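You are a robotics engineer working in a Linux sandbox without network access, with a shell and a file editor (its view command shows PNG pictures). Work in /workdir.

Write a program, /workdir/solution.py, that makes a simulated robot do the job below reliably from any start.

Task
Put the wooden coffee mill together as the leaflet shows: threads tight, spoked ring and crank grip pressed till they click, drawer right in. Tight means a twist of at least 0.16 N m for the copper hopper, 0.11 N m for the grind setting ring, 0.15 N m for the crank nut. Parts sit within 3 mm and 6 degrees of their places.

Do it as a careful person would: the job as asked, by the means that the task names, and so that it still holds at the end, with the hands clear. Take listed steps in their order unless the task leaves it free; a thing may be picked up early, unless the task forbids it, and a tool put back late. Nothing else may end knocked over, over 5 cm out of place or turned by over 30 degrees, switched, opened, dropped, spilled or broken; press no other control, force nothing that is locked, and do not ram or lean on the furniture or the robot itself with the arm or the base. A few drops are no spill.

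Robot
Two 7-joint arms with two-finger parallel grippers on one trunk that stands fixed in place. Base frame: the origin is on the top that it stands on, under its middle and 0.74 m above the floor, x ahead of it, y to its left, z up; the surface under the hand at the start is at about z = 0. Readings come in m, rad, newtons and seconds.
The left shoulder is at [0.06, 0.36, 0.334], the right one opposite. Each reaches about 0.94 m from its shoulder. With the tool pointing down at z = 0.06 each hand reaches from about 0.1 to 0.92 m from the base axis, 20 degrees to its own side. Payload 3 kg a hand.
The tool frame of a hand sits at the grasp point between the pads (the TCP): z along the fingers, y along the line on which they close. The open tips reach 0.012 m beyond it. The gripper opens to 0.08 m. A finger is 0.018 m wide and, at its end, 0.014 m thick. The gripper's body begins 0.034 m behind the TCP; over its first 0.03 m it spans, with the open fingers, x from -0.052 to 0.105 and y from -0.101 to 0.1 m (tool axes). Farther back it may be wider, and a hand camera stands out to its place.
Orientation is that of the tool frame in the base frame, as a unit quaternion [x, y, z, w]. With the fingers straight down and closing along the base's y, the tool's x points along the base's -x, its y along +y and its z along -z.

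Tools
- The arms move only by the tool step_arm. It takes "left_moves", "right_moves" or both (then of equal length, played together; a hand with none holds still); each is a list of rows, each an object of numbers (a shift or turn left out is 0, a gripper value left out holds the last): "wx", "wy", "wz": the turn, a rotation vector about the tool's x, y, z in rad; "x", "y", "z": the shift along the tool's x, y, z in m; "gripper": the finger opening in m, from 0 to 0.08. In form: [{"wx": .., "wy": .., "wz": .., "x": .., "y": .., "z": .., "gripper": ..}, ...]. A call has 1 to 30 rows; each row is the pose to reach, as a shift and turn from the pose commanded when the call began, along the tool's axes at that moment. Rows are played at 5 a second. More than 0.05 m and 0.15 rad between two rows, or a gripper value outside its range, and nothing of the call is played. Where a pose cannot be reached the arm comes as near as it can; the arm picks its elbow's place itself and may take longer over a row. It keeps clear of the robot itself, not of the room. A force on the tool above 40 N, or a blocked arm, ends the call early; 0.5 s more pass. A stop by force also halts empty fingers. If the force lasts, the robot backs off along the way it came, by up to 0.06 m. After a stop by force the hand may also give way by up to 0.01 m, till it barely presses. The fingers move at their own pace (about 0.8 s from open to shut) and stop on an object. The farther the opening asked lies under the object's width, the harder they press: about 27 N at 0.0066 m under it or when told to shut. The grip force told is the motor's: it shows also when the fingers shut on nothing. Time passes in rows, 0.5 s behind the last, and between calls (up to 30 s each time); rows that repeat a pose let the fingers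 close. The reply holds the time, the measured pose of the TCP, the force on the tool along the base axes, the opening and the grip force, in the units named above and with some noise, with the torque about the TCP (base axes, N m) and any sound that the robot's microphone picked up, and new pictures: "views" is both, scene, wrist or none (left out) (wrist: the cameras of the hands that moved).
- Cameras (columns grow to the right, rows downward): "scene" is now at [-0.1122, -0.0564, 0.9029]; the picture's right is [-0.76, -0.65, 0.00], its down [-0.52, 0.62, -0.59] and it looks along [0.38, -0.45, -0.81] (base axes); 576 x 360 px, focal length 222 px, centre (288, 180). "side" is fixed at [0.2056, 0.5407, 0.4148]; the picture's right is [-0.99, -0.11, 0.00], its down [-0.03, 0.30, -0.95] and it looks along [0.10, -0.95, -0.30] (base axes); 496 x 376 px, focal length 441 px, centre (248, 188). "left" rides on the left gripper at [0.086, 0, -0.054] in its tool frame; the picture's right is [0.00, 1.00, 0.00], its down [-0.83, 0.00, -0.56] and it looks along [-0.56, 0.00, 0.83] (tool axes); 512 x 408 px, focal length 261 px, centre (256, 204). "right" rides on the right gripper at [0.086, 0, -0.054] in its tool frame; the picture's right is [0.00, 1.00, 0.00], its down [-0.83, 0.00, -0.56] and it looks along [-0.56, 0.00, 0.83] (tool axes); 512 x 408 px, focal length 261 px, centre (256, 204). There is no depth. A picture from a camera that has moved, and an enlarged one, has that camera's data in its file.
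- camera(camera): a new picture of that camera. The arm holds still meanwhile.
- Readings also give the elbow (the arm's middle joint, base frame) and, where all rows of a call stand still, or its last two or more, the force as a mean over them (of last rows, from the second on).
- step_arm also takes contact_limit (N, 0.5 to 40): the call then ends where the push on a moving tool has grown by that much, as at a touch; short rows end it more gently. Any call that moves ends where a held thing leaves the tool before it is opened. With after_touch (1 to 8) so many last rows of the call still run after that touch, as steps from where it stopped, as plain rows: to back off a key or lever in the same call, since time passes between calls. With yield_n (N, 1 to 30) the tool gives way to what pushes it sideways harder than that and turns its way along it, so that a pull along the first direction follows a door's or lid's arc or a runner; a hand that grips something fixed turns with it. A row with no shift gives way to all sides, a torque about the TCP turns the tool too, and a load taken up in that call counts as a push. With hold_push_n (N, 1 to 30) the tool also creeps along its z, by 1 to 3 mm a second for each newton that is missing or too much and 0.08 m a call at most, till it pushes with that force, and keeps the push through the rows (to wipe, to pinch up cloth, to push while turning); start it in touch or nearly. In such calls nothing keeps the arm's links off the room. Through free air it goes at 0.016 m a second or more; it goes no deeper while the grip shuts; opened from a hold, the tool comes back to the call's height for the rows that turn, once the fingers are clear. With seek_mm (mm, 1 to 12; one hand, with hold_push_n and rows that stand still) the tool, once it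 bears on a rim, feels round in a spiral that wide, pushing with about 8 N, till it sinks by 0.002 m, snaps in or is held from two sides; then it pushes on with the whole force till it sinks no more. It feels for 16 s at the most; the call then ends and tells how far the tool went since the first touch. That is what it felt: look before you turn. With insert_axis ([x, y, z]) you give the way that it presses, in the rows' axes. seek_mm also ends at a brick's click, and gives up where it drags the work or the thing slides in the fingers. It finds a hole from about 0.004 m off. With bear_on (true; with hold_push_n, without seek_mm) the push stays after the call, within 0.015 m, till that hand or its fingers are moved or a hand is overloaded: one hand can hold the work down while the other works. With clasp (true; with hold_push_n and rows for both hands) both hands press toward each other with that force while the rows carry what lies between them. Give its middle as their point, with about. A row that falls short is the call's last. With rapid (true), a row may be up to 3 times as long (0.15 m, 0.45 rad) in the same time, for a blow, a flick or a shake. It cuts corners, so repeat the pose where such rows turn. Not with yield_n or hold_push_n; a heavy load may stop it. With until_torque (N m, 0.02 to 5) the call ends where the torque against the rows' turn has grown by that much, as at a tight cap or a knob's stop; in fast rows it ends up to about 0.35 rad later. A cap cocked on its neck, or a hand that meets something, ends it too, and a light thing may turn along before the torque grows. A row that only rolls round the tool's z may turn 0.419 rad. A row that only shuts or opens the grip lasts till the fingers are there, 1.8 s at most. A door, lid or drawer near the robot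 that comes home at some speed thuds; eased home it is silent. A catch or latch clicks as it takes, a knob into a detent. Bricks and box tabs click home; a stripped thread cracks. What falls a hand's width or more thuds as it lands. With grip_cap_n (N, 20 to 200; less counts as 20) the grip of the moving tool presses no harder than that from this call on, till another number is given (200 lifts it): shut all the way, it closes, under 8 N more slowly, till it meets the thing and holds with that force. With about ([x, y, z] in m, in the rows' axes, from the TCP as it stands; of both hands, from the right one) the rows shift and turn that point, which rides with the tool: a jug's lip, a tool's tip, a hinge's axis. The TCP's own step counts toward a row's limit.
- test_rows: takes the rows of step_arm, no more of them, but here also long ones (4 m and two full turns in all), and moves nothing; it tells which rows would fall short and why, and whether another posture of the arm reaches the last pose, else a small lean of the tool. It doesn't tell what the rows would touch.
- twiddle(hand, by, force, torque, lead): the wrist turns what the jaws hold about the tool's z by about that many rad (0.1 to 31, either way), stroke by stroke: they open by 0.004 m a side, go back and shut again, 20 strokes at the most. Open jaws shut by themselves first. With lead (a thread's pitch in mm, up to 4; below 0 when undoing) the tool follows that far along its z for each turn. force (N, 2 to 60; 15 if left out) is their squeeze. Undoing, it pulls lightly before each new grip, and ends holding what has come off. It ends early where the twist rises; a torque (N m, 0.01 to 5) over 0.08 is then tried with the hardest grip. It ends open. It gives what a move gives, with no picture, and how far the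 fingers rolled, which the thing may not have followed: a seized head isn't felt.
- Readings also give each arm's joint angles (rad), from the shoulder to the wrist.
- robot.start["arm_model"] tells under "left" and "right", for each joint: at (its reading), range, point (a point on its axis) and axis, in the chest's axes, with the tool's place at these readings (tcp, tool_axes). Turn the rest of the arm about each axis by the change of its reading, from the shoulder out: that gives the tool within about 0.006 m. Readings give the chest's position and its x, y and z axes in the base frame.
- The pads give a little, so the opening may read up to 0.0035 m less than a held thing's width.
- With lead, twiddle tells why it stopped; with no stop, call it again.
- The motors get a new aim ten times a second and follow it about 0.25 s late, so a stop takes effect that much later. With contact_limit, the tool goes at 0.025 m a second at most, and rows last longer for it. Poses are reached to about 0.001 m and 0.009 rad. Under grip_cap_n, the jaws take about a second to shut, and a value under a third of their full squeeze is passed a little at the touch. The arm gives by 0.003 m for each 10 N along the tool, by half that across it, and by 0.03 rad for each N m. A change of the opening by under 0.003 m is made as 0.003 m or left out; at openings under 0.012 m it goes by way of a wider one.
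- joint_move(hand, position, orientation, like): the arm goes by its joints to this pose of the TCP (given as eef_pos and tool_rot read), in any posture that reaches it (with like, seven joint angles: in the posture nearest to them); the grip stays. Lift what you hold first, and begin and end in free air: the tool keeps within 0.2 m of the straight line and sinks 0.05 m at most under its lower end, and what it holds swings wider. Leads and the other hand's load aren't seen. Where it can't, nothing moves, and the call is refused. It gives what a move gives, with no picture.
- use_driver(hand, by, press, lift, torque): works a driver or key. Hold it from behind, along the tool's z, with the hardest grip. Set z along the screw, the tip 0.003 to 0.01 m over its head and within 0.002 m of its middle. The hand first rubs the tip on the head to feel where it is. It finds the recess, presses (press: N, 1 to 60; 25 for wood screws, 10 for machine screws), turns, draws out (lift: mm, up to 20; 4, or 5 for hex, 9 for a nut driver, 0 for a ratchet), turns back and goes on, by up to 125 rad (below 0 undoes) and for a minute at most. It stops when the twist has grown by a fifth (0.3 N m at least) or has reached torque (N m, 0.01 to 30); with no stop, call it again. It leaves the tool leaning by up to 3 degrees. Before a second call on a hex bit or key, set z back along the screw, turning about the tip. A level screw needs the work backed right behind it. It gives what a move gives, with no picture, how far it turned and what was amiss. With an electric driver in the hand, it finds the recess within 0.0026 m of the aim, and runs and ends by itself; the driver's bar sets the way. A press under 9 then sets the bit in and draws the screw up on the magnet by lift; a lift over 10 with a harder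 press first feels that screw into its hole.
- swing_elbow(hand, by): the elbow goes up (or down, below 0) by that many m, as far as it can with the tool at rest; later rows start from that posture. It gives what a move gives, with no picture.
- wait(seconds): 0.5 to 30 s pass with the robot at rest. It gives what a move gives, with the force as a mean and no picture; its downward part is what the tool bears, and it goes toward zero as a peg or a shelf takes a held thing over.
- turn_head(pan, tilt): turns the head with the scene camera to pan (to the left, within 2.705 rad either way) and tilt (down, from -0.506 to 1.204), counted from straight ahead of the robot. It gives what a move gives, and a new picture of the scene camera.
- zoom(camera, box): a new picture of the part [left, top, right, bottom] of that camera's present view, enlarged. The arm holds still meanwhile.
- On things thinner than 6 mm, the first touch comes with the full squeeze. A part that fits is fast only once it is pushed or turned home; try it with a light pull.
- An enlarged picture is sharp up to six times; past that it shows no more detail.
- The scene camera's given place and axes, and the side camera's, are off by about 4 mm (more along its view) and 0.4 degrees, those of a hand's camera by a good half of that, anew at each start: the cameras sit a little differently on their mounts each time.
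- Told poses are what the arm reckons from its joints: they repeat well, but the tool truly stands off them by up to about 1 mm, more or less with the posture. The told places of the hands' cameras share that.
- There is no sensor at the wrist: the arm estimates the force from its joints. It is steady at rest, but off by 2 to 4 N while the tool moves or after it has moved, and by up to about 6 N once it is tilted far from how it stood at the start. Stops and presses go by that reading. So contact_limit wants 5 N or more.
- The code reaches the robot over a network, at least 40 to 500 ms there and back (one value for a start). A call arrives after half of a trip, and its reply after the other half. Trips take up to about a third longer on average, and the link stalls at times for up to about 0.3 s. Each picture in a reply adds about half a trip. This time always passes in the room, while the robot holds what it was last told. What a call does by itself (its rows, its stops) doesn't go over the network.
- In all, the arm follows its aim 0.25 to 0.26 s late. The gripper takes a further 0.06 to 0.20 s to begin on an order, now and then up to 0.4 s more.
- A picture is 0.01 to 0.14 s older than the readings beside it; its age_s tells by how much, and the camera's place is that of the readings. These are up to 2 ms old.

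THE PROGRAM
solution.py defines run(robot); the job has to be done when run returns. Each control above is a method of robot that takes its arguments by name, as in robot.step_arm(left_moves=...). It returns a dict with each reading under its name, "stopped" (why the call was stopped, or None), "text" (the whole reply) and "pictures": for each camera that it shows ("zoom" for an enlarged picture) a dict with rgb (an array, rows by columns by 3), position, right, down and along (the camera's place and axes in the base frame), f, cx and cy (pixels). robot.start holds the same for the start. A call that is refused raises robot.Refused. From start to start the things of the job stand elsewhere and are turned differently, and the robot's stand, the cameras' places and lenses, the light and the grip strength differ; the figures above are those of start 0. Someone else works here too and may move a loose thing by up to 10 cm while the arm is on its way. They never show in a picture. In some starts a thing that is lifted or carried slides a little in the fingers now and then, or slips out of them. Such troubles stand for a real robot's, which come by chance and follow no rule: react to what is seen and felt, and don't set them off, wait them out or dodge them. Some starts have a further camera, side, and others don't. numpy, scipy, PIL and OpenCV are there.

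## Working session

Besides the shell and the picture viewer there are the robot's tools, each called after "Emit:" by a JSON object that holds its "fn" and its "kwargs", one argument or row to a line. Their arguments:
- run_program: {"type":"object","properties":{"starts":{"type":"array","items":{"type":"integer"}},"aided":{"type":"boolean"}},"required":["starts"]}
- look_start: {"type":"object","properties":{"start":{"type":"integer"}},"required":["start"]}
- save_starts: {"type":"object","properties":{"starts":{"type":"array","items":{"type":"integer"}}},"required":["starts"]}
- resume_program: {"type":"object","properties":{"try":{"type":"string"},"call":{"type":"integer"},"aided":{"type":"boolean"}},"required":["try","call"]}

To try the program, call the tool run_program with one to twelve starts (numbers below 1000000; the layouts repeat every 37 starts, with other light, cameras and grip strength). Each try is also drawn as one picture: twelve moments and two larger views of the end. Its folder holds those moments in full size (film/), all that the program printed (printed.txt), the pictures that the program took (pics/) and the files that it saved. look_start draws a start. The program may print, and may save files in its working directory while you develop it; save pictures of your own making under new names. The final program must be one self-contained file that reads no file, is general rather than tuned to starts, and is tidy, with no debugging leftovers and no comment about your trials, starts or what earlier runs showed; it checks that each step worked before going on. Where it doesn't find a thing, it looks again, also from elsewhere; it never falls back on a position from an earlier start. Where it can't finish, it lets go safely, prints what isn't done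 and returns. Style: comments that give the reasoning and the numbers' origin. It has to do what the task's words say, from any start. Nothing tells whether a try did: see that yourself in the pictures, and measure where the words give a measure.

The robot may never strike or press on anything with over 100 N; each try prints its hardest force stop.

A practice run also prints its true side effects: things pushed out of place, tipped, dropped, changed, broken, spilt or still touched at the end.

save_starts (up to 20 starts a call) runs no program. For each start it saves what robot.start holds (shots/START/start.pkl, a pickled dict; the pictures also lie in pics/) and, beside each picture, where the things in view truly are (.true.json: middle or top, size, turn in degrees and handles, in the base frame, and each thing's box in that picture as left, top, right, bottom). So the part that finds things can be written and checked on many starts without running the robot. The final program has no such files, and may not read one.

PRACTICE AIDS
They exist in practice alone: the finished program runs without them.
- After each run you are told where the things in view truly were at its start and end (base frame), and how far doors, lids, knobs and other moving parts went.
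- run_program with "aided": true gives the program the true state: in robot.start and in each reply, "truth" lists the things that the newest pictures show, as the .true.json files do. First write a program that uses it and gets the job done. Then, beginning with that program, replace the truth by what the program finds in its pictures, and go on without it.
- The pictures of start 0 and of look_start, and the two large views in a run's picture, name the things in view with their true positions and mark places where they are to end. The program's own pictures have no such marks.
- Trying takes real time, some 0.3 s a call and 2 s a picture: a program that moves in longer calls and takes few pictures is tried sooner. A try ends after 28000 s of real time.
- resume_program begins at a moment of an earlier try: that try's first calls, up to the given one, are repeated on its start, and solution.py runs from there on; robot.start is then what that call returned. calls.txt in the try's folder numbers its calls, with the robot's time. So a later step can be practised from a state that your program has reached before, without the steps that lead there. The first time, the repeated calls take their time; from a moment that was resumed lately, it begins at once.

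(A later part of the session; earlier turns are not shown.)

```bash
cd /workdir; cat dev/src/70_job.py
```

```text
# --------------------------------------------------------------------------------------
# The job, in the leaflet's order. Places are given on the mill.
# --------------------------------------------------------------------------------------
SEATS = {model: pose(np.array(place) * MM) for model, place in {
    DRAWER: (0, -20, 10), BURR: (0, 0, 70), SHAFT: (0, 0, 58), HOPPER: (0, 0, 70), SPOKED: (0, 0, 120),
    BUSH: (0, 0, 124.8), SETTING: (0, 0, 132), SPACER: (0, 0, 152), CRANK: (0, 0, 161),
    NUT: (0, 0, 171), GRIP: (72, 0, 171)}.items()}
# How far over its seat a part first meets something that guides it, and how far over it the
# part then comes to rest, on the start of its thread or on its catch (mm).
ENTRY = {BURR: 10, SHAFT: 12, HOPPER: 10, SPOKED: 5, BUSH: 47, SETTING: 8, SPACER: 20, CRANK: 22, NUT: 12, GRIP: 13}
RESTS = {HOPPER: 4.5, SPOKED: 1.6, SETTING: 4.5, NUT: 5.5, GRIP: 2}
PITCH = {HOPPER: 1.5 * MM, SETTING: 1.5 * MM, NUT: 0.8 * MM}
STROKE = 2.0        # rad
PECKS = np.array([(0, 0), (0, 0), (1, 0), (-1, 0), (0, 1), (0, -1), (1.8, 0), (-1.8, 0), (1.2, 1.2), (-1.2, -1.2),
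                  (1.2, -1.2), (-1.2, 1.2)]) * MM
DROOP = swung(np.eye(4), np.array([0.009, 0, 0]), (0, 7 * DEG, 0))    # the crank, till its nut is tight


class Job(Hands):
    def on_mill(self, x, y, z):
        return carry(self.cell.mill.frame, np.array([x, y, z]) * MM)

    def foot(self, arm):
        """Where the load's origin is on the mill."""
        return (inverse(self.cell.mill.frame) @ arm.tool @ arm.in_hand)[:3, 3]

    def note_fitted(self, thing, on_mill):
        self.cell.fitted[thing] = on_mill
        self.cell.set_mill(self.cell.mill.frame)

    # ---- drawer ----
    def drawer_ways(self, grasp, mill=None):
        """Down in front of the opening, and in till the fingers are near the mill."""
        mill = self.cell.mill.frame if mill is None else mill
        return [[mill @ pose(np.array(place) * MM) @ grasp
                 for place in ((0, -116, 90), (0, -116, 11.5), (0, -59, 11.5))]]

    def turn_mill(self):
        """Slides the mill round by its collar where it opens towards something that stays."""
        cell, mill, drawer = self.cell, self.cell.mill, self.cell.things[DRAWER]
        for _ in range(10):
            start, options = mill.frame, []

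            def lane(frame):
                mill.frame = frame
                found = cheapest(self.best_way(arm, self.drawer_ways(hold.tool), hold.opening, drawer,
                                               inverse(hold.tool), True)
                                 for arm in cell.arms for hold in HOLDS[DRAWER] if hold.cost < 0.5)
                mill.frame = start
                return found

            if lane(start):
                return
            for yaw in np.array([25, -25, 45, -45, 65, -65, 90, -90]) * DEG:
                for shift in np.array([(0, 0, 0), (-20, 0, 0), (0, 20, 0), (0, -20, 0)]) * MM:
                    end = shifted(start @ upright(0, 0, 0, yaw), shift)
                    use = lane(end)
                    for arm, hold in itertools.product(cell.arms, HOLDS[MILL]) if use else []:
                        ways = [way_down(start @ hold.tool, LIFT) + way_down(end @ hold.tool, LIFT)[::-1]]
                        way = self.best_way(arm, ways, hold.opening, mill, inverse(hold.tool), True)
                        if way:
                            way.cost += use.cost + 2 * abs(yaw)
                            way.hold, way.in_hand, way.end, way.use = hold, inverse(hold.tool), end, use
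                            options.append(way)
                    if options:
                        break
                if options:
                    break
            way = cheapest(options)
            if way is None:
                break
            if way.in_way:
                self.move(way.in_way[0], [way.room, way.use.room])
                continue
            self.take(mill, way)
            way.arm.line(way.end @ way.hold.tool, 0.005)
            self.let_go(way.arm)
            way.arm.rise(LIFT)
            self.see_mill(way.arm)
        raise Trouble("there is no room in front of the mill for the drawer")

    def see_front(self, arms):
        return self.inspect(arms, yaw_of(self.cell.mill.frame) + np.array([90, 65, 115, 40, 140]) * DEG)

    def start_drawer(self, drawer):
        """Slides the drawer in as far as the fingers can go with it."""
        self.turn_mill()
        grasp = self.prepare(drawer, HOLDS[DRAWER], self.drawer_ways, self.cell.arms)
        arm, back = grasp.arm, (0, DRAWER.high[1], 0)
        self.see_front([arm])       # now, since the drawer in the hand hides the mill
        self.take(drawer, grasp)
        self.bring(arm, self.drawer_ways)
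        self.see_load(arm)
        arm.line(self.drawer_ways(inverse(arm.in_hand))[0][1], 0.015)
        arm.line(arm.putting(back, self.on_mill(0, -57, 11.5)))
        if self.feel(arm, arm.putting(back, self.on_mill(0, -2.5, 11.5))) > 5 * MM:
            arm.line(arm.putting(back, self.on_mill(0, -60, 11.5)), 0.01)
            raise Trouble("the drawer caught on its way in")
        self.let_go(arm)
        self.note_fitted(drawer, pose((0, -0.059, 0.010)))
        arm.rise(LIFT)

    def push_drawer(self, drawer):
        """Pushes the knob with shut fingers. The mill slides at 7 N, so this cannot force anything."""
        cell = self.cell

        def ways():
            # The pads' side is 9 mm from the TCP. At 38 mm the tips are level with the knob's middle.
            out = cell.fitted[drawer][1, 3] + DRAWER.low[1] - 0.02
            home = SEATS[DRAWER][1, 3] + DRAWER.low[1] - 0.009
            return [[cell.mill.frame @ pose(place, hand_rot(side * np.pi / 2, -side * pitch * DEG))
                     for place in ((0, out, 0.11), (0, out, 0.038), (0, home + 2 * MM, 0.038))]
                    for side in (1, -1) for pitch in (0, 10, 20)]

        way = cheapest(self.best_way(arm, ways(), 0, drawer) for arm in cell.arms)
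        if way:
            self.see_front([way.arm])
            way = self.best_way(way.arm, ways(), 0, drawer)
        if way is None:
            raise Trouble("no hand reaches the drawer's knob")
        arm = way.arm
        self.go(way)
        arm.fingers(0)
        self.feel(arm, way.tools[1])
        self.feel(arm, way.tools[2], 0.012)
        arm.line(way.tools[1], 0.02)
        arm.rise(LIFT, 0.02)
        self.note_fitted(drawer, SEATS[DRAWER])
        return arm

    # ---- parts that go on from above ----
    def seats(self, model):
        """The poses on the mill that a part may take."""
        if model is CRANK:
            # Any side of the square will do for now that leaves the left free for the stopping hand.
            seats = [upright(0, 0, 0, self.square + k * np.pi / 2) @ SEATS[CRANK] for k in range(4)]
            return [seat for seat in seats if (self.cell.mill.frame @ seat)[1, 0] < 0.3]
        seat = SEATS[model]
        if model is GRIP:
            seat = upright(0, 0, 0, yaw_of(self.cell.fitted[self.cell.things[CRANK]])) @ seat
        return [seat @ upright(0, 0, 0, spin) for spin in YAWS]

    def work_on(self, model, rise):
        """The ways down to a part's seat; the hopper needs room for a stroke there, too."""
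        twist = STROKE if model is HOPPER else 0

        def work(grasp):
            places = [self.cell.mill.frame @ seat for seat in self.seats(model)]
            return [way_down(place @ grasp, rise) + [place @ upright(0, 0, 0, -twist) @ grasp] for place in places]
        return work

    @staticmethod
    def holds_on(model):
        """twiddle needs the tool along the thread."""
        return [hold for hold in HOLDS[model] if hold.lean < (1 if model in (SETTING, NUT) else 56) * DEG]

    def arms_for(self, model):
        """Only the left hand has room to lie level at the crank, so the right one turns the nut."""
        return [self.cell.right] if model is NUT else self.cell.arms

    def lower_on(self, thing):
        """Fetches a part and lowers it till it rests; the hand still holds it then."""
        cell, model = self.cell, thing.model
        top = max(other.frame[2, 3] + other.model.height for other in cell.fitted)
        rise = top + 0.012 - SEATS[model][2, 3]
        work = self.work_on(model, rise)
        grasp = self.prepare(thing, self.holds_on(model), work, self.arms_for(model))
        self.take(thing, grasp)
        arm = grasp.arm
        way = self.bring(arm, work)
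        planned = inverse(cell.mill.frame) @ way.tools[1] @ arm.in_hand
        rest, taken = SEATS[model][2, 3] + RESTS.get(model, 0) * MM, arm.in_hand
        for askew in np.array([0, 12, -12, 24, -24] if model is CRANK else [0, 0, 0]) * DEG:
            self.see_load(arm)
            # Heights are known better from the grasp than from the picture, unless the part has slid.
            if abs((arm.tool @ (arm.in_hand - taken))[2, 3]) > 2 * MM:
                taken = arm.in_hand
            self.see_mill(arm)
            on_mill = planned @ upright(0, 0, 0, askew)
            above = shifted(cell.mill.frame @ on_mill @ inverse(arm.in_hand), rise * UP)
            arm.line(shifted(above, -5 * MM * UP))
            goal = np.r_[carry(cell.mill.frame, on_mill[:3, 3])[:2], rest - 3 * MM]
            sideways, stuck = unit(arm.tool[:3, 1] * (1, 1, 0)), None
            # If it lands on a rim, it is lifted a little and tried a millimetre or two aside.
            for offset in PECKS[:6] if model is CRANK else PECKS:
                aim = goal + offset[0] * np.cross(sideways, UP) + offset[1] * sideways
                if stuck:
                    arm.line(arm.putting((0, 0, 0), np.r_[aim[:2], stuck + 2 * MM]))
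                self.feel(arm, arm.putting((0, 0, 0), aim), 0.1 if stuck else (ENTRY[model] + 7) * MM)
                stuck = (arm.tool @ arm.in_hand)[2, 3]
                if (arm.tool @ taken)[2, 3] < rest + (2 if model in (SPOKED, SETTING) else 3) * MM:
                    self.note_fitted(thing, on_mill @ DROOP if model is CRANK else on_mill)
                    return arm
            arm.line(above, 0.01)
        raise Trouble(f"the {thing} does not go down to its place")

    def leave(self, arm):
        self.let_go(arm)
        self.cell.set_mill(self.cell.mill.frame)
        arm.rise(0.07, 0.02)

    # ---- threads and catches ----
    def screw_by_strokes(self, arm):
        """Screws the hopper down with the leaning hand, which twiddle cannot do.

        The torque reading drifts as the arm moves, so a stop counts only if the next try
        ends at once, too."""
        axis, first = self.on_mill(0, 0, 100), arm.command

        def at(angle, before):
            sunk = min(PITCH[HOPPER] * (before + angle) / (2 * np.pi), RESTS[HOPPER] * MM)
            return shifted(swung(first, axis, -angle * UP), -sunk * UP)

        for done in np.arange(0, 5 * 2 * np.pi, STROKE):
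            angle, last_stop = 0.0, -np.inf
            while angle < STROKE - 0.05:
                step = 0.02 if angle - last_stop < 0.15 else 0.1
                angles = np.arange(angle + step, STROKE + step / 2, step)[:20]
                stopped = arm.play([at(a, done) for a in angles], until_torque=0.3)["stopped"]
                angle = -rotvec_of(arm.tool[:3, :3] @ first[:3, :3].T)[2] if stopped else angles[-1]
                if stopped and angle - last_stop < 0.1:
                    return
                last_stop = angle if stopped else last_stop
            arm.fingers(arm.hold.opening)
            arm.line(at(0, done + STROKE))
            arm.fingers(0)
        raise Trouble("the hopper does not get tight")

    def twiddle(self, arm, torque):
        for _ in range(4):
            reply = self.cell.call("twiddle", hand=arm.side, by=31, force=15, torque=torque,
                                   lead=PITCH[arm.load.model] / MM)
            arm.expect(arm.tool, True)
            if "rose" in reply["text"]:
                return

    def press(self, arm):
        """Pushes straight down, two millimetres at a time, till the catch is heard."""
        self.cell.sounds.clear()
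        for _ in range(8):
            arm.play([shifted(arm.command, -0.5 * MM * k * UP) for k in range(1, 5)], contact_limit=30)
            if re.search("snap|click", " ".join(self.cell.sounds)):
                return
            if arm.reading("wrist_force")[2] > 33:
                break
        raise Trouble("no click was heard")

    # ---- crank ----
    def see_square(self):
        """Looks how the shaft's square stands; the shaft turns freely and has been brushed."""
        cell = self.cell
        arm, _ = self.inspect(cell.arms)
        frame = cell.things[SHAFT].frame @ upright(0, 0, 0, -yaw_of(cell.fitted[cell.things[SHAFT]]))
        picture = cell.look(arm, carry(frame, SQUARE.middle), 0.03)
        cell.screen(picture, [], arm)
        frame, _ = best_turn(picture, SQUARE, frame, frame[:3, 3], np.arange(-45, 45, 3) * DEG, 1.5 * MM, 0.2 * MM)
        self.square = yaw_of(inverse(cell.mill.frame) @ frame)
        return picture, frame

    def see_crank(self, arms):
        """Looks which way the crank points; gives the angle from the leaflet's direction."""
        cell, crank, grip = self.cell, self.cell.things[CRANK], self.cell.things[GRIP]
        arm, _ = self.inspect(arms)
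        turning = [thing for thing in (crank, grip) if thing in cell.fitted]
        picture = cell.look(arm, self.on_mill(0, 0, 170), 0.18)
        cell.screen(picture, turning, arm)
        model = joined("crank", [(thing.model, inverse(crank.frame) @ thing.frame) for thing in turning])
        axis = self.on_mill(0, 0, 166)
        frame, _ = best_turn(picture, model, crank.frame, axis, np.arange(0, 360, 2.5) * DEG, 0, 2 * MM)
        frame, share = fit(picture, model, frame, pose(axis), [0.5 * MM] * 3 + [1 * DEG, 1 * DEG, 3 * DEG])
        if share < GOOD_FIT:
            raise Trouble("the crank is not seen on the shaft")
        change = upright(0, 0, 0, yaw_of(frame) - yaw_of(crank.frame))
        for thing in turning:
            self.note_fitted(thing, change @ cell.fitted[thing])
        return yaw_of(cell.fitted[crank])

    def stop_crank(self, arm):
        """Holds the other hand's shut fingers into the crank's circle, level, under the turning hand.

        Without that, shaft and crank go round with the nut."""
        cell, helper = self.cell, arm.other
        crank = cell.things[CRANK].frame[:3, 0]
        ways = []
        for heading, pitch in itertools.product(YAWS, np.array([-90, -100, -80, 90, 100]) * DEG):
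            rot = hand_rot(heading, pitch)
            inward = unit(rot[:, 2] * (1, 1, 0))
            if -inward @ crank < np.cos(30 * DEG):
                tool = pose(self.on_mill(0, 0, 163) - CRANK_LENGTH * inward, rot)
                ways.append([shifted(tool, -0.06 * inward), tool])
        sweep = norm(HAND_BALLS[:, :2]) + HAND_BALLS[:, 3]
        cell.fixtures.append(round_block(pose(arm.tool[:3, 3]), sweep.max(), (0.027, 0.15)))
        try:
            way = self.best_way(helper, ways, 0, other_joints=arm.joints)
            if way is None:
                raise Trouble("the other hand does not reach the crank")
            helper.fingers(0)
            helper.travel(way.posture)
            self.feel(helper, way.tools[1])
        finally:
            cell.fixtures.pop()
        return way

    def aim_crank(self):
        """Turns the crank by its tight nut till it points as in the leaflet."""
        cell, nut, hold = self.cell, self.cell.things[NUT], HOLDS[NUT][0]
        for _ in range(4):
            angle = self.see_crank(cell.arms)
            if abs(angle) < 1.2 * DEG:
                return

            def ways():
                tools = [cell.mill.frame @ seat @ hold.tool for seat in self.seats(NUT)]
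                return [way_down(tool, 0.06) + [tool @ upright(0, 0, 0, angle)] for tool in tools]

            way = cheapest(self.best_way(arm, ways(), hold.opening, nut) for arm in cell.arms)
            if way is None:
                break
            arm, on_mill = way.arm, inverse(cell.mill.frame) @ way.tools[1]
            self.go(way)
            arm.fingers(hold.opening)
            self.see_mill(arm)
            self.close_on(nut, arm, hold, cell.mill.frame @ on_mill)
            arm.line(arm.command @ upright(0, 0, 0, angle))
            for thing in (cell.things[CRANK], cell.things[GRIP]):
                if thing in cell.fitted:
                    cell.fitted[thing] = upright(0, 0, 0, -angle) @ cell.fitted[thing]
            self.leave(arm)
        raise Trouble("the crank does not point as in the leaflet")

    def press_grip(self, grip):
        """Presses on the ball with both finger tips, which keep it from swinging away."""
        cell = self.cell

        def ways():
            top = carry(grip.frame, (0, 0, GRIP.height + FINGER_TIP))
            return [way_down(pose(top + 4 * MM * UP, hand_rot(yaw_of(cell.things[CRANK].frame) + side)), 0.05)
                    for side in (0, np.pi)]

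        way = cheapest(self.best_way(arm, ways(), 0.014, grip) for arm in cell.arms)
        if way is None:
            raise Trouble("no hand gets above the crank grip")
        arm = way.arm
        self.go(way)
        self.see_mill(arm)
        self.locate(grip, arm, 0.005)
        arm.fingers(0.014)
        tool = pose(ways()[0][1][:3, 3], way.tools[1][:3, :3])
        arm.line(shifted(tool, 0.004 * UP))
        self.feel(arm, shifted(tool, -0.008 * UP), 0.02)
        try:
            self.press(arm)
        finally:
            arm.rise(0.06, 0.02)
        return arm

    def fit(self, thing):
        cell, model = self.cell, thing.model
        if model is DRAWER:
            self.start_drawer(thing)
            self.push_drawer(thing)
            return
        if model is CRANK:
            self.see_square()
        arm = self.lower_on(thing)
        if model is HOPPER:
            self.screw_by_strokes(arm)
        elif model is SPOKED:
            self.press(arm)
        elif model is SETTING:
            self.twiddle(arm, 0.2)
        elif model is NUT:
            way = self.stop_crank(arm)
            self.twiddle(arm, 0.25)
            way.arm.line(way.tools[0])
            way.arm.park()
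            crank = cell.things[CRANK]
            self.note_fitted(crank, cell.fitted[crank] @ inverse(DROOP))
        self.leave(arm)
        if model is NUT:
            self.aim_crank()
        if model is GRIP:
            self.press_grip(thing)
            self.aim_crank()
```

```bash
cd /workdir; cat dev/hooks.py dev/x9.py dev/build.sh dev/off.py dev/feas.py dev/lib.py dev/tile.py dev/p.sh dev/truth.py
```

```text
# ======================= development hooks (not part of the final program) =======================
import pickle,time,traceback,os
np.set_printoptions(precision=2,suppress=True,linewidth=170)
SHORT={'wooden coffee mill':MILL,'grounds drawer':DRAWER,'ring burr':BURR,'burr shaft':SHAFT,'bronze bush':BUSH,'crank spacer':SPACER,'mill crank':CRANK,'copper hopper':HOPPER,'spoked bearing ring':SPOKED,'grind setting ring':SETTING,'crank nut':NUT,'crank grip':GRIP,'shaft holder':HOLDER,'leaflet':'leaflet'}
DEV=SimpleNamespace(n=0,pic=0,truth={},verbose=True,t0=time.time())
def true_frame(m,t):
    f=upright(*t['centre'],t['yaw']*DEG)
    return f@pose(-m.middle*np.array([not m.round,not m.round,1]))
def note_truth(r):
    for t in r.get('truth') or []:
        m=SHORT.get(t['name'])
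        if m is None or (m=='leaflet' and t['centre'][1]>0.05): continue
        DEV.truth[m]=t
def say(*a): print(f'[{DEV.n}]',*a,flush=True)
def extra_text(r):
    keep=[l for l in r['text'].split('\n') if l and not l.startswith(('stops so far','left joints allow','right joints allow','t:','left_','right_','chest','head pan','truth','picture','Picture'))]
    return ' / '.join(keep).replace('the force on the tool changed by as much as was asked; the commanded pose now lies on the row\'s line, as far along as the tool got','touch')[:420]
_call=Cell.call
def call(self,name,**kw):
    try: r=_call(self,name,**kw)
    except self.robot.Refused as e:
        raise
    DEV.n+=1; note_truth(r)
    side=kw.get('hand') or('left' if 'left_moves' in kw else 'right')
    opts={k:v for k,v in kw.items() if not k.endswith('_moves') and k not in('hand','position','orientation','like')}
    if name in('zoom','camera'): return r
    x=extra_text(r)
    if x or r['stopped'] or(DEV.verbose and opts):
        say(name,side[0],opts,np.array(r[side+'_eef_pos'])*1e3,'F',r[side+'_wrist_force'],'T',r[side+'_wrist_torque'],'w %.1f'%(r[side+'_width']*1e3),'|',x)
    return r
Cell.call=call
def overlay(P,items,tag):
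    im=P.rgb[:,:,::-1].copy()
    for model,frame in items:
        own,n=P.outline(model,frame)
        for u in P.project(carry(frame,own)): cv2.circle(im,(int((u[0]-.5)*16),int((u[1]-.5)*16)),12,(255,255,0),-1,cv2.LINE_AA,4)
    im=np.ascontiguousarray(im[::-1,::-1] if P.tool is not None else im); cv2.putText(im,tag,(4,400),0,.5,(0,255,255),1,cv2.LINE_AA)
    DEV.pic+=1; cv2.imwrite(f'fit{DEV.pic:03d}_c{DEV.n}.jpg',im)
    pickle.dump(dict(rgb=P.rgb,f=P.focal,cx=P.centre[0],cy=P.centre[1],camera=P.camera,tool=P.tool,items=[(m.name,f) for m,f in items],fingers=[f for _,f in P.fingers]),open(f'fit{DEV.pic:03d}.pkl','wb'))
_fit=fit
def fit(P,model,frame,*a,**k):
    f,share=_fit(P,model,frame,*a,**k)
    overlay(P,[(model,f)],f'{model.name} {share:.2f}')
    say(f'  fit{DEV.pic:03d}',model.name,'at',f[:3,3]*1e3,'yaw %.1f tilt %.1f share %.2f'%(yaw_of(f)/DEG,tilt_of(f)/DEG,share))
    return f,share
_cal=Cell.calibrate
def calibrate(self,arm):
    _cal(self,arm); e=self.mount_error[arm]; say('calibrated',arm.side,e[:3,3]*1e3,rotvec_of(e[:3,:3])*1e3,'mill',self.mill.frame[:3,3]*1e3,yaw_of(self.mill.frame)/DEG)
Cell.calibrate=calibrate
_see=Hands.see_load
def see_load(self,arm,*a,**k):
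    b=arm.in_hand; r=_see(self,arm,*a,**k); d=arm.in_hand@inverse(b); say('  in hand moved',d[:3,3]*1e3,rotvec_of(d[:3,:3])/DEG,'origin',arm.in_hand[:3,3]*1e3); return r
Hands.see_load=see_load
_plan=Planner.plan
def describe(g): return g and '%s cost %.1f+%.1f w%.0f pitch %.0f in way %s'%(g.arm.side,g.cost,g.use.cost,g.hold.width*1e3,np.arcsin(g.hold.tool[2,0])/DEG,[str(t) for t in g.in_way+g.use.in_way])
def plan(self,thing,*a,**k):
    t=time.time();p=_plan(self,thing,*a,**k)
    say('plan',thing,describe(p[0]),'uses',[(u.arm.side[0],round(float(u.cost),1)) for u in p[1][:3]],'%.1fs'%(time.time()-t)); return p
Planner.plan=plan
_pm=Planner.plan_move
def plan_move(self,thing,*a,**k):
    t=time.time();p=_pm(self,thing,*a,**k)
    say('  move',thing,describe(p),thing.frame[:2,3],'->',p and p.use.tools[-1][:2,3],'%.1fs'%(time.time()-t)); return p
Planner.plan_move=plan_move
def from_truth(cell,line):
    note_truth(cell.robot.start); I=np.eye(4); L=line; cell.wall=L-.71; cell.tape=L
    for m,t in DEV.truth.items():
        if m!='leaflet':
            cell.things[m].frame=true_frame(m,t)
            if m is not SHAFT: cell.things[m].frame[2,3]=0
            if t['tilt']>30 and m.round: cell.things[m].frame=upright(*t['centre'][:2],0,(t['yaw']+33)*DEG)@m.resting(turn(1,t['tilt']*DEG))
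    b=[box_block(I,(-1,1.5),(-2,L-.71),(-1,2)),box_block(I,(.25,.5),(L+.025,L+.9),(0,.075)),box_block(I,(.15,.8),(L+.18,L+.9),(0,.075)),box_block(I,(.4,.8),(L+.2,L+.9),(0,.16)),round_block(I,.055,(0,.2)),box_block(I,(-.2,.02),(-.05,.05),(0,1))]
    for y in(-.36,.36): b+=[round_block(pose((.06,y,0)),.075,(0,.27)),box_block(pose((.06,y,0)),(-.16,.05),(-.095,.095),(0,.1))]
    t=DEV.truth['leaflet']
    for f in(upright(.624,L+.268,0,-np.pi/2),upright(*t['centre'][:2],0,t['yaw']*DEG)):
        b.append(box_block(f@pose((0,-.0965,0),turn(0,-.52)),(-.21,.21),(0,.2),(-.02,.31)))
    cell.fixtures=b
def tr(*ms):
    for m in ms: t=DEV.truth.get(m); say('  truth',m.name,t and(t['centre'],t['yaw'],t['tilt'],t['foot_top_z']))
def save_state(cell,name):
    pickle.dump(dict(frames={m.name:t.frame for m,t in cell.things.items()},fitted={t.model.name:f for t,f in cell.fitted.items()},err={a.side:e for a,e in cell.mount_error.items()},fix=cell.fixtures,wall=cell.wall,
        mount={a.side:m for a,m in cell.mount.items()},start=dict(cell.robot.start,truth=None,pictures={k:dict(p,rgb=p['rgb'].shape) for k,p in cell.robot.start['pictures'].items()}),n=DEV.n,load={a.side:(a.load and a.load.model.name,a.in_hand,a.hold and (a.hold.tool,a.hold.width)) for a in cell.arms}),open(name+'.state','wb')); say('saved',name)
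class Resumed:
    def __init__(s,robot,start): s.r=robot; s.start=dict(start,**{k:v for k,v in robot.start.items() if k not in('pictures','arm_model')})
    def __getattr__(s,n): return getattr(s.r,n)
def restore(robot):
    import base64,zlib
    st,start=pickle.loads(zlib.decompress(base64.b64decode(STATE)))
    for p in start['pictures'].values(): p['rgb']=np.zeros(p['rgb'],np.uint8)
    c=Cell(Resumed(robot,start)); by={m.name:t for m,t in c.things.items()}
    for n,f in st['frames'].items(): by[n].frame=f
    c.fitted={by[n]:f for n,f in st['fitted'].items()}; c.fixtures=st['fix']; c.wall=st['wall']; c.tape=c.wall+.71; DEV.n=st['n']
    for k,v in st.get('more',{}).items(): setattr(c,k,v)
    for a in c.arms:
        c.mount[a]=st['mount'][a.side]
        if a.side in st['err']: c.mount_error[a]=st['err'][a.side]
        n,a.in_hand,h=st['load'][a.side]
        if n: a.load=by[n]; a.hold=Hold(*h)
    note_truth(robot.start)
    return c
def show(a,tag=''):
    r=a.cell.reply;s=a.side;say(tag,a.tool[:3,3]*1e3,'yaw %.1f'%(yaw_of(a.tool)/DEG),'F',r[s+'_wrist_force'],'T',r[s+'_wrist_torque'],'w %.1f'%(a.width*1e3))
def state(c,tag):
    c.call('camera',camera='scene')
    say(tag,[(m.name.split()[-1],DEV.truth[m]['yaw'],DEV.truth[m]['tilt'],DEV.truth[m]['foot_top_z']) for m in(MILL,HOPPER,SPOKED,SETTING,SHAFT,CRANK,NUT,GRIP)])
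def probe(a,n=8):
    def rd(tag):
        r=a.play([a.command]*4); say('   ',tag,'yaw %.2f'%(yaw_of(a.tool)/DEG),'Tz',r[a.side+'_wrist_torque'][2],'F',r[a.side+'_wrist_force'],'w %.1f'%(a.width*1e3),'grip',r[a.side+'_finger_force'])
    a.fingers(a.hold.opening); a.line(a.command@upright(0,0,0,-.3)); a.line(a.command@upright(0,0,0,.1)); rd('open'); rd('open'); a.fingers(0,grip_cap_n=200); rd('shut'); rd('shut')
    for k in range(n):
        a.play([a.command@upright(0,0,0,.03)]); rd('roll')
    rd('stay'); state(a.cell,'probed'); a.fingers(a.hold.opening); rd('open'); rd('open')
_tw=Job.twiddle
def twiddle(s,arm,torque):
    for k in range(4):
        r=s.cell.call('twiddle',hand=arm.side,by=31,force=15,torque=torque,lead=PITCH[arm.load.model]/MM); arm.expect(arm.tool,True); state(s.cell,'tw')
        if r['fingers rolled']<29: break
    probe(arm)
Job.twiddle=twiddle
_sq=Job.see_square
def see_square(s):
    P,f=_sq(s); overlay(P,[(SQUARE,f)],'square'); say('square',wrap(yaw_of(f),np.pi/2)/DEG,f[:3,3]*1e3,'pic',DEV.pic); state(s.cell,'sq')
Job.see_square=see_square
def run(robot):
    DEV.verbose=False
    try:
        c=Cell(robot); j=Job(c); from_truth(c,.167)
        for a in c.arms: a.other.park(); c.calibrate(a)
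        for m in list(SEATS)[2:]:
            say('=====',m.name)
            for k in range(4):
                th=c.things[m]
                try:
                    if th.lies:
                        a=j.face(th.middle,.2,c.arms); P=c.look(a,th.middle,th.model.size+.04); th.frame,sh=c.search(P,m,th.frame,.012,np.pi)
                    j.fit(th); break
                except Trouble as e:
                    say('TROUBLE',e); c.call('camera',camera='left'); c.call('camera',camera='right'); c.call('camera',camera='scene'); tr(m)
                    if any(a.load for a in c.arms) or k==3 or th in c.fitted: raise
                    t=DEV.truth[m]; th.frame=true_frame(m,t)
                    if m is not SHAFT: th.frame[2,3]=0
                    if t['tilt']>30: th.frame=upright(*t['centre'][:2])@m.resting(turn(1,t['tilt']*DEG))
                    for a in c.arms:
                        if a.tool[2,3]<.08: a.fingers(min(a.width+.04,.08)); a.rise(.08)
            if m in(NUT,GRIP): state(c,'done')
        for a in c.arms: a.park()
    except Exception: traceback.print_exc(file=__import__('sys').stdout)
    state(c,'end'); print('.'*700)
#!/bin/sh
# build.sh            -> final program;  build.sh FILE... -> development build with hooks and the given files
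cd /workdir
if [ $# -eq 0 ]; then cat dev/src/*.py > solution.py; else cat dev/src/*.py dev/hooks.py "$@" > solution.py; fi
python3 -m py_compile solution.py && rm -rf __pycache__
# offline harness: a Cell from a start's truth with a kinematic stand-in for the robot
from lib import *
exec(compile(open('/workdir/dev/hooks.py').read(),'hooks','exec'))
LINES={0:-.033,2:-.033,11:-.033,29:-.033,5:-.133,13:-.133,6:.117,9:.117,10:.117,23:.117,35:.117,12:.067,17:.067,18:.067,20:.067,32:.067,33:.067}
class Mock:
    class Refused(Exception): pass
    def __init__(s,n):
        s.start=pickle.load(open(f'/workdir/shots/{n}/start.pkl','rb'))
        s.start['truth']=[t for cam in('left','right','side','scene') if os.path.exists(f'/workdir/shots/{n}/pics/000_{cam}.true.json') for t in json.load(open(f'/workdir/shots/{n}/pics/000_{cam}.true.json'))['things']]
        s.state={k:v for k,v in s.start.items() if k.startswith(('left_','right_'))}; s.state.update(stopped=None,text='',pictures={}); s.calls=0; s.worst=1
    def arm(s,side): return getattr(s.cell,side)
    def put(s,side,q):
        t=s.arm(side).tool_at(q); s.state.update({side+'_joint angles':list(q),side+'_eef_pos':list(t[:3,3]),side+'_tool_rot':list(Rotation.from_matrix(t[:3,:3]).as_quat())})
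    def joint_move(s,hand,position,orientation,like): s.put(hand,np.array(like)); return dict(s.state)
    def step_arm(s,**kw):
        for side in('left','right'):
            rows=kw.get(side+'_moves')
            if not rows: continue
            a=s.arm(side); assert len(rows)<=30
            tools=[a.command@pose([r.get(k,0) for k in 'xyz'],Rotation.from_rotvec([r.get('w'+k,0) for k in 'xyz']).as_matrix()) for r in rows]
            fine=[t for p,q in zip([a.command]+tools,tools) for t in between(p,q,.012,.06)]
            way,good=a.follow(a.joints,fine)
            gap=a.link_gap(way[:,0],s.cell.blocks(),a.other.joints).min()
            if not good[0] or gap<.004: say('!!! MOCK bad line',side,good[0],'gap %.3f'%gap,tools[-1][:3,3],traceback.extract_stack(limit=7)[0].name,traceback.extract_stack(limit=6)[0].name,traceback.extract_stack(limit=5)[0].name)
            s.put(side,way[-1,0])
            for r in rows:
                if 'gripper' in r: s.state[side+'_width']=r['gripper'] if r['gripper']>0 else getattr(a,'mock_width',0)
        return dict(s.state)
def cell_of(n):
    DEV.truth.clear(); r=Mock(n); c=Cell(r); r.cell=c; from_truth(c,LINES.get(n%37,.167)); return c
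from off import *
Hands.locate=lambda s,t,a,*k,**kw: None
Hands.see_load=lambda s,a: None
Hands.see_mill=lambda s,a: None
_co=Hands.close_on
def close_on(s,t,a,h,tool): a.mock_width=h.width; _co(s,t,a,h,tool)
Hands.close_on=close_on
def see_square(s): s.inspect(s.cell.arms); s.square=np.random.uniform(-.7,.7)
Job.see_square=see_square
def see_crank(s,arms): s.inspect(arms); return yaw_of(s.cell.fitted[s.cell.things[CRANK]])
Job.see_crank=see_crank
_sc=Job.stop_crank
def stop_crank(s,a):
    w=_sc(s,a); say('post',w.arm.side,'cost %.1f'%w.cost,w.tools[1][:3,2],w.tools[1][2,0]); return w
Job.stop_crank=stop_crank
Job.press=lambda s,a:None; Job.twiddle=lambda s,*a:None
_st=Job.screw_by_strokes
def st(s,a):
    try:_st(s,a)
    except Trouble: pass
Job.screw_by_strokes=st
DEV.verbose=False
for n in map(int,sys.argv[1:]):
    print('=== start',n); t0=time.time(); c=cell_of(n); j=Job(c)
    try:
        miss=[m.name for m,t in c.things.items() if t.frame is None]
        if miss: print('unknown',miss)
        for m in SEATS:
            if c.things[m].frame is not None: j.fit(c.things[m])
        for a in c.arms: a.park()
        print('RESULT',n,'ok %.0fs'%(time.time()-t0),DEV.n,'calls')
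    except Exception as e:
        print('RESULT',n,'FAIL',repr(e),'%.0fs'%(time.time()-t0))
        if not isinstance(e,Trouble): traceback.print_exc(file=sys.stdout)
    DEV.n=0
import os
os.environ['OMP_NUM_THREADS']='1'
import pickle,glob,sys,json,time
sys.path.insert(0,'/workdir/dev')
from tile import tile
for f in sorted(glob.glob('/workdir/dev/src/*.py')): exec(compile(open(f).read(),f,'exec'))
np.set_printoptions(precision=3,suppress=True,linewidth=170)
def campose(p):
    R=np.c_[p['right'],p['down'],p['along']];u,_,v=np.linalg.svd(R);return pose(p['position'],u@v)
def draw(P,items,scale=1,rot=True):
    im=cv2.resize(P.rgb[:,:,::-1],None,fx=scale,fy=scale,interpolation=cv2.INTER_CUBIC)
    for model,frame in items:
        own,n=P.outline(model,frame);uv=P.project(carry(frame,own))
        for u in uv: cv2.circle(im,(int((u[0]*scale-.5)*16),int((u[1]*scale-.5)*16)),13,(255,255,0),-1,cv2.LINE_AA,4)
    return im[::-1,::-1] if rot else im
MODELS=dict(mill=MILL,drawer=DRAWER,burr=BURR,shaft=SHAFT,holder=HOLDER,hopper=HOPPER,spoked=SPOKED,bush=BUSH,setting=SETTING,spacer=SPACER,crank=CRANK,nut=NUT,grip=GRIP)
def true_frame(n,t):
    m=MODELS[n];f=upright(*t['centre'],t['yaw']*DEG)
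    return f@pose(-m.middle*np.array([not m.round,not m.round,1]))
import sys,cv2,numpy as np,pickle,os
def tile(ims,cols=3,names=None,out='/workdir/dev/o.png',size=None):
    if size: ims=[cv2.resize(i,size,interpolation=cv2.INTER_AREA) for i in ims]
    H=max(i.shape[0] for i in ims);W=max(i.shape[1] for i in ims)
    rows=(len(ims)+cols-1)//cols; o=np.zeros((rows*H,cols*W,3),np.uint8)
    for k,i in enumerate(ims):
        i=np.ascontiguousarray(i).copy()
        if names: cv2.putText(i,str(names[k]),(4,16),0,0.55,(0,255,255),1,cv2.LINE_AA)
        o[k//cols*H:k//cols*H+i.shape[0],k%cols*W:k%cols*W+i.shape[1]]=i
    cv2.imwrite(out,o)
if __name__=='__main__':
    a=sys.argv[1:]; cols=int(a.pop(0)); rot=False; size=None
    if a[0]=='r': rot=True; a.pop(0)
    if a[0].startswith('s='): size=tuple(map(int,a.pop(0)[2:].split('x')))
    ims=[pickle.load(open(f,'rb'))['rgb'][:,:,::-1] if f.endswith('pkl') else cv2.imread(f) for f in a]
    if rot: ims=[i[::-1,::-1] for i in ims]
    tile(ims,cols,[os.path.basename(f)[:-4] for f in a],size=size)
#!/bin/sh
# prints the last run's log (or that of run $1)
d=$(ls -d /workdir/runs/$1* | tail -1); echo $d; grep -v '^\.\.\.\.' $d/printed.txt | cut -c1-${2:-260}
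import json,numpy as np
short={'wooden coffee mill':'mill','grounds drawer':'drawer','ring burr':'burr','burr shaft':'shaft','bronze bush':'bush','crank spacer':'spacer','mill crank':'crank','copper hopper':'hopper','spoked bearing ring':'spoked','grind setting ring':'setting','crank nut':'nut','crank grip':'grip','shaft holder':'holder','leaflet':'leaflet'}
def load(s):
    th=json.load(open(f'/workdir/shots/{s}/pics/000_scene.true.json'))['things']
    D={}
    for t in th:
        n=short.get(t['name'],t['name'])
        if n=='leaflet' and t['centre'][1]>0.05: n='leaflet2'
        D[n]=t
    return D
```

```bash
cd /workdir; ls runs | tail -12; for r in 029_start3 029_start25; do dev/p.sh $r 420 | grep -A3 -i "twiddle" | head -20; done; grep -h -i "twiddle" runs/02[3-8]*/printed.txt | cut -c1-420 | head -30
```

```text
024_start24
024_start3
024_start4
025_start3
026_start3
027_start25
027_start3
028_start25
028_start3
029_start21
029_start25
029_start3
[166] twiddle l {'by': 31, 'force': 15, 'torque': 0.2, 'lead': 1.5} [ 423.3 -133.2  152.5] F [-0.5, 1.0, -0.8] T [-0.22, -0.31, -0.13] w 58.3 | fingers rolled: 18.71 / strokes: 8 / stopped: the twist at the wrist rose to the torque asked for
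[167] tw [('body', -95.0, 0, [0.0, 0.08]), ('hopper', 106.0, 0, [0.07, 0.125]), ('ring', 177.0, 0, [0.12, 0.14]), ('ring', -100.0, 0, [0.132, 0.152]), ('shaft', -95.0, 0, [0.058, 0.183]), ('crank', 62.0, 0, [0.0, 0.023]), ('nut', 109.0, 0, [0.0, 0.019]), ('grip', -128.0, 84, [-0.008, 0.036])]
[171]     open yaw 7.80 Tz -0.04 F [0.7, 1.1, -1.1] w 54.3 grip 0.0
[172]     open yaw 7.80 Tz -0.04 F [0.7, 1.2, -1.1] w 54.3 grip 0.1
--
[266] twiddle r {'by': 31, 'force': 15, 'torque': 0.25, 'lead': 0.8} [ 421.7 -132.9  189.5] F [-2.4, -1.8, -2.2] T [0.17, -0.19, 0.36] w 37.5 | fingers rolled: 20.071 / strokes: 7
[267] tw [('body', -95.0, 0, [0.0, 0.08]), ('hopper', 106.0, 0, [0.07, 0.125]), ('ring', 163.0, 0, [0.12, 0.14]), ('ring', -114.0, 0, [0.132, 0.152]), ('shaft', 8.0, 0, [0.058, 0.183]), ('crank', 98.0, 8, [0.152, 0.186]), ('nut', -62.0, 0, [0.174, 0.193]), ('grip', -128.0, 84, [-0.008, 0.036])]
[271]     open yaw 126.25 Tz 0.36 F [-1.8, -1.0, -1.8] w 37.5 grip 0.1
[272]     open yaw 126.25 Tz 0.36 F [-1.8, -1.0, -1.8] w 37.5 grip 0.0
[161] twiddle l {'by': 31, 'force': 15, 'torque': 0.2, 'lead': 1.5} [ 401.  -100.4  154.7] F [1.2, -1.1, -1.4] T [0.03, 0.06, 0.03] w 57.5 | fingers rolled: 18.605 / strokes: 8 / stopped: the twist at the wrist rose to the torque asked for
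[162] tw [('body', -82.0, 0, [0.0, 0.08]), ('hopper', -101.0, 0, [0.07, 0.125]), ('ring', 93.0, 0, [0.12, 0.14]), ('ring', -82.0, 0, [0.132, 0.152]), ('shaft', -82.0, 0, [0.058, 0.183]), ('crank', -147.0, 0, [0.0, 0.023]), ('nut', -110.0, 0, [0.0, 0.019]), ('grip', -30.0, 84, [-0.008, 0.036])]
[166]     open yaw -33.83 Tz -0.15 F [0.4, -0.5, -1.3] w 53.6 grip 0.0
[167]     open yaw -33.83 Tz -0.14 F [0.3, -0.4, -1.4] w 53.6 grip 0.1
[262] twiddle l {'by': 31, 'force': 15, 'torque': 0.2, 'lead': 1.5} [ 423.3 -132.6  153.4] F [1.2, 0.1, -1.5] T [0.07, 0.01, -0.16] w 57.2 | fingers rolled: 18.012 / strokes: 8 / stopped: the twist at the wrist rose to the torque asked for
[335] twiddle r {'by': 31, 'force': 15, 'torque': 0.25, 'lead': 1.0} [ 425.  -132.7  189.8] F [-2.9, -2.0, -2.3] T [0.07, -0.08, 0.28] w 37.5 | fingers rolled: 18.326 / strokes: 7
[254] twiddle l {'by': 31, 'force': 15, 'torque': 0.2, 'lead': 1.5} [ 427.5 -133.7  154. ] F [1.0, 0.3, 0.2] T [0.32, -0.07, 0.03] w 57.8 | fingers rolled: 18.85 / strokes: 7
[205] twiddle l {'by': 31, 'force': 15, 'torque': 0.2, 'lead': 1.5} [401.1 -96.9 153.9] F [1.1, 0.1, -1.4] T [-0.08, 0.19, 0.06] w 57.3 | fingers rolled: 18.186 / strokes: 8 / stopped: the twist at the wrist rose to the torque asked for
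[160] twiddle l {'by': 31, 'force': 15, 'torque': 0.2, 'lead': 1.5} [ 423.3 -132.7  153.3] F [0.7, 0.0, -0.3] T [0.23, -0.1, -0.2] w 38.6 | fingers rolled: 18.605 / strokes: 8 / stopped: it has come off its thread and is still held
[231] twiddle r {'by': 9.4, 'force': 15, 'torque': 0.25, 'lead': 0.9} [ 423.5 -132.5  191.6] F [-1.2, 0.6, -1.4] T [-0.2, 0.07, 0.22] w 37.5 | fingers rolled: 9.407 / strokes: 5
[234] twiddle r {'by': 9.4, 'force': 15, 'torque': 0.25, 'lead': 0.9} [ 423.3 -132.3  190.9] F [-3.6, -1.7, -0.7] T [0.07, -0.24, 0.32] w 37.5 | fingers rolled: 9.407 / strokes: 5
[237] twiddle r {'by': 9.4, 'force': 15, 'torque': 0.25, 'lead': 0.9} [ 422.8 -132.5  190.6] F [-3.8, -1.6, -1.5] T [0.0, -0.39, 0.13] w 37.5 | fingers rolled: 9.407 / strokes: 5
[240] twiddle r {'by': 9.4, 'force': 15, 'torque': 0.25, 'lead': 0.9} [ 422.4 -133.   190.4] F [-3.0, -0.1, -2.8] T [-0.14, -0.19, 0.18] w 37.5 | fingers rolled: 9.407 / strokes: 5
```

```bash
cd /workdir; grep -h -B1 -A1 "twiddle" runs/029_start3/calls.txt runs/023*/calls.txt runs/025*/calls.txt | cut -c1-200; dev/p.sh 029_start3 300 | sed -n '/\[266\]/,$p' | head -60
```

```text
165 357.8 s step_arm
166 431.2 s twiddle
167 431.6 s camera
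--
265 612.3 s step_arm
266 676.5 s twiddle
267 676.9 s camera
--
261 601.4 s step_arm
262 675.5 s twiddle
263 676.5 s step_arm
--
334 833.6 s step_arm
335 896.2 s twiddle
336 897.2 s step_arm
--
253 570.0 s step_arm
254 637.9 s twiddle
255 639.4 s step_arm
[266] twiddle r {'by': 31, 'force': 15, 'torque': 0.25, 'lead': 0.8} [ 421.7 -132.9  189.5] F [-2.4, -1.8, -2.2] T [0.17, -0.19, 0.36] w 37.5 | fingers rolled: 20.071 / strokes: 7
[267] tw [('body', -95.0, 0, [0.0, 0.08]), ('hopper', 106.0, 0, [0.07, 0.125]), ('ring', 163.0, 0, [0.12, 0.14]), ('ring', -114.0, 0, [0.132, 0.152]), ('shaft', 8.0, 0, [0.058, 0.183]), ('crank', 98.0, 8, [0.152, 0.186]), ('nut', -62.0, 0, [0.174, 0.193]), ('grip', -128.0, 84, [-0.008, 0.036])]
[271]     open yaw 126.25 Tz 0.36 F [-1.8, -1.0, -1.8] w 37.5 grip 0.1
[272]     open yaw 126.25 Tz 0.36 F [-1.8, -1.0, -1.8] w 37.5 grip 0.0
[274]     shut yaw 126.25 Tz 0.37 F [-1.3, -0.5, -1.2] w 24.0 grip 29.3
[275]     shut yaw 126.25 Tz 0.37 F [-1.3, -0.5, -1.2] w 24.0 grip 29.4
[277]     roll yaw 124.56 Tz 0.36 F [-2.8, -0.3, -0.7] w 24.0 grip 29.2
[279]     roll yaw 122.77 Tz 0.31 F [-2.8, 0.3, -0.6] w 24.0 grip 29.1
[281]     roll yaw 121.08 Tz 0.33 F [-4.1, -0.8, -3.2] w 24.0 grip 28.7
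[283]     roll yaw 119.49 Tz 0.34 F [-2.6, -0.4, -2.4] w 24.0 grip 29.0
[285]     roll yaw 117.58 Tz 0.35 F [-1.9, -1.1, -0.7] w 24.0 grip 28.8
[287]     roll yaw 115.89 Tz 0.34 F [-3.2, -0.2, -2.3] w 24.0 grip 29.1
[289]     roll yaw 114.24 Tz 0.15 F [-1.5, -1.4, -2.9] w 24.0 grip 28.8
[291]     roll yaw 112.43 Tz 0.24 F [-2.9, -0.3, -1.7] w 24.0 grip 28.7
[292]     stay yaw 112.43 Tz 0.23 F [-2.8, -0.3, -1.8] w 24.0 grip 29.1
[293] probed [('body', -95.0, 0, [0.0, 0.08]), ('hopper', 106.0, 0, [0.07, 0.125]), ('ring', 163.0, 0, [0.12, 0.14]), ('ring', -114.0, 0, [0.132, 0.152]), ('shaft', 7.0, 1, [0.058, 0.183]), ('crank', 98.0, 7, [0.152, 0.186]), ('nut', -76.0, 1, [0.174, 0.193]), ('grip', -128.0, 84, [-0.008, 0.036])]
[295]     open yaw 112.43 Tz 0.22 F [-2.9, -0.3, -1.9] w 38.9 grip 0.0
[296]     open yaw 112.43 Tz 0.22 F [-3.0, -0.3, -1.9] w 38.9 grip 0.0
[303]   fit033 mill at [ 423.53 -133.52   -0.1 ] yaw -94.8 tilt 0.0 share 0.81
[304]   fit034 crank at [ 424.03 -133.36  160.36] yaw 101.7 tilt 2.7 share 0.74
[307]   fit035 mill at [ 423.73 -133.47   -0.48] yaw -94.6 tilt 0.0 share 0.73
[316]   fit036 mill at [ 423.85 -133.82   -0.72] yaw -94.8 tilt 0.0 share 0.78
[317]   fit037 crank at [ 424.91 -133.9   160.38] yaw -101.8 tilt 2.9 share 0.75
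[323]   fit038 mill at [ 421.93 -133.1    -0.36] yaw -94.6 tilt 0.0 share 0.80
[332]   fit039 mill at [ 423.66 -133.58   -0.45] yaw -94.8 tilt 0.0 share 0.78
[333]   fit040 crank at [ 424.53 -133.71  160.42] yaw -101.0 tilt 1.6 share 0.71
[339]   fit041 mill at [ 421.71 -133.4     0.18] yaw -94.7 tilt 0.0 share 0.80
[348]   fit042 mill at [ 423.48 -133.61   -0.58] yaw -94.8 tilt 0.0 share 0.80
[349]   fit043 crank at [ 424.24 -133.87  160.66] yaw -97.1 tilt 0.9 share 0.64
[355]   fit044 mill at [ 421.81 -133.34    0.33] yaw -94.7 tilt 0.0 share 0.81
[361] TROUBLE the crank does not point as in the leaflet
[364]   truth crank nut ([0.422, -0.134, 0.183], 100.0, 1, [0.174, 0.193])
Traceback (most recent call last):
  File "solution.py", line 2039, in run
    j.fit(th); break
    ~~~~~^^^^
  File "solution.py", line 1898, in fit
    self.aim_crank()
    ~~~~~~~~~~~~~~^^
  File "solution.py", line 1846, in aim_crank
    raise Trouble("the crank does not point as in the leaflet")
<run_path>.Trouble: the crank does not point as in the leaflet
[365] end [('body', -95.0, 0, [0.0, 0.08]), ('hopper', 106.0, 0, [0.07, 0.125]), ('ring', 163.0, 0, [0.12, 0.14]), ('ring', -114.0, 0, [0.132, 0.152]), ('shaft', -179.0, 1, [0.058, 0.183]), ('crank', -89.0, 8, [0.151, 0.186]), ('nut', 100.0, 1, [0.174, 0.193]), ('grip', -128.0, 84, [-0.008, 0.036])]
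```

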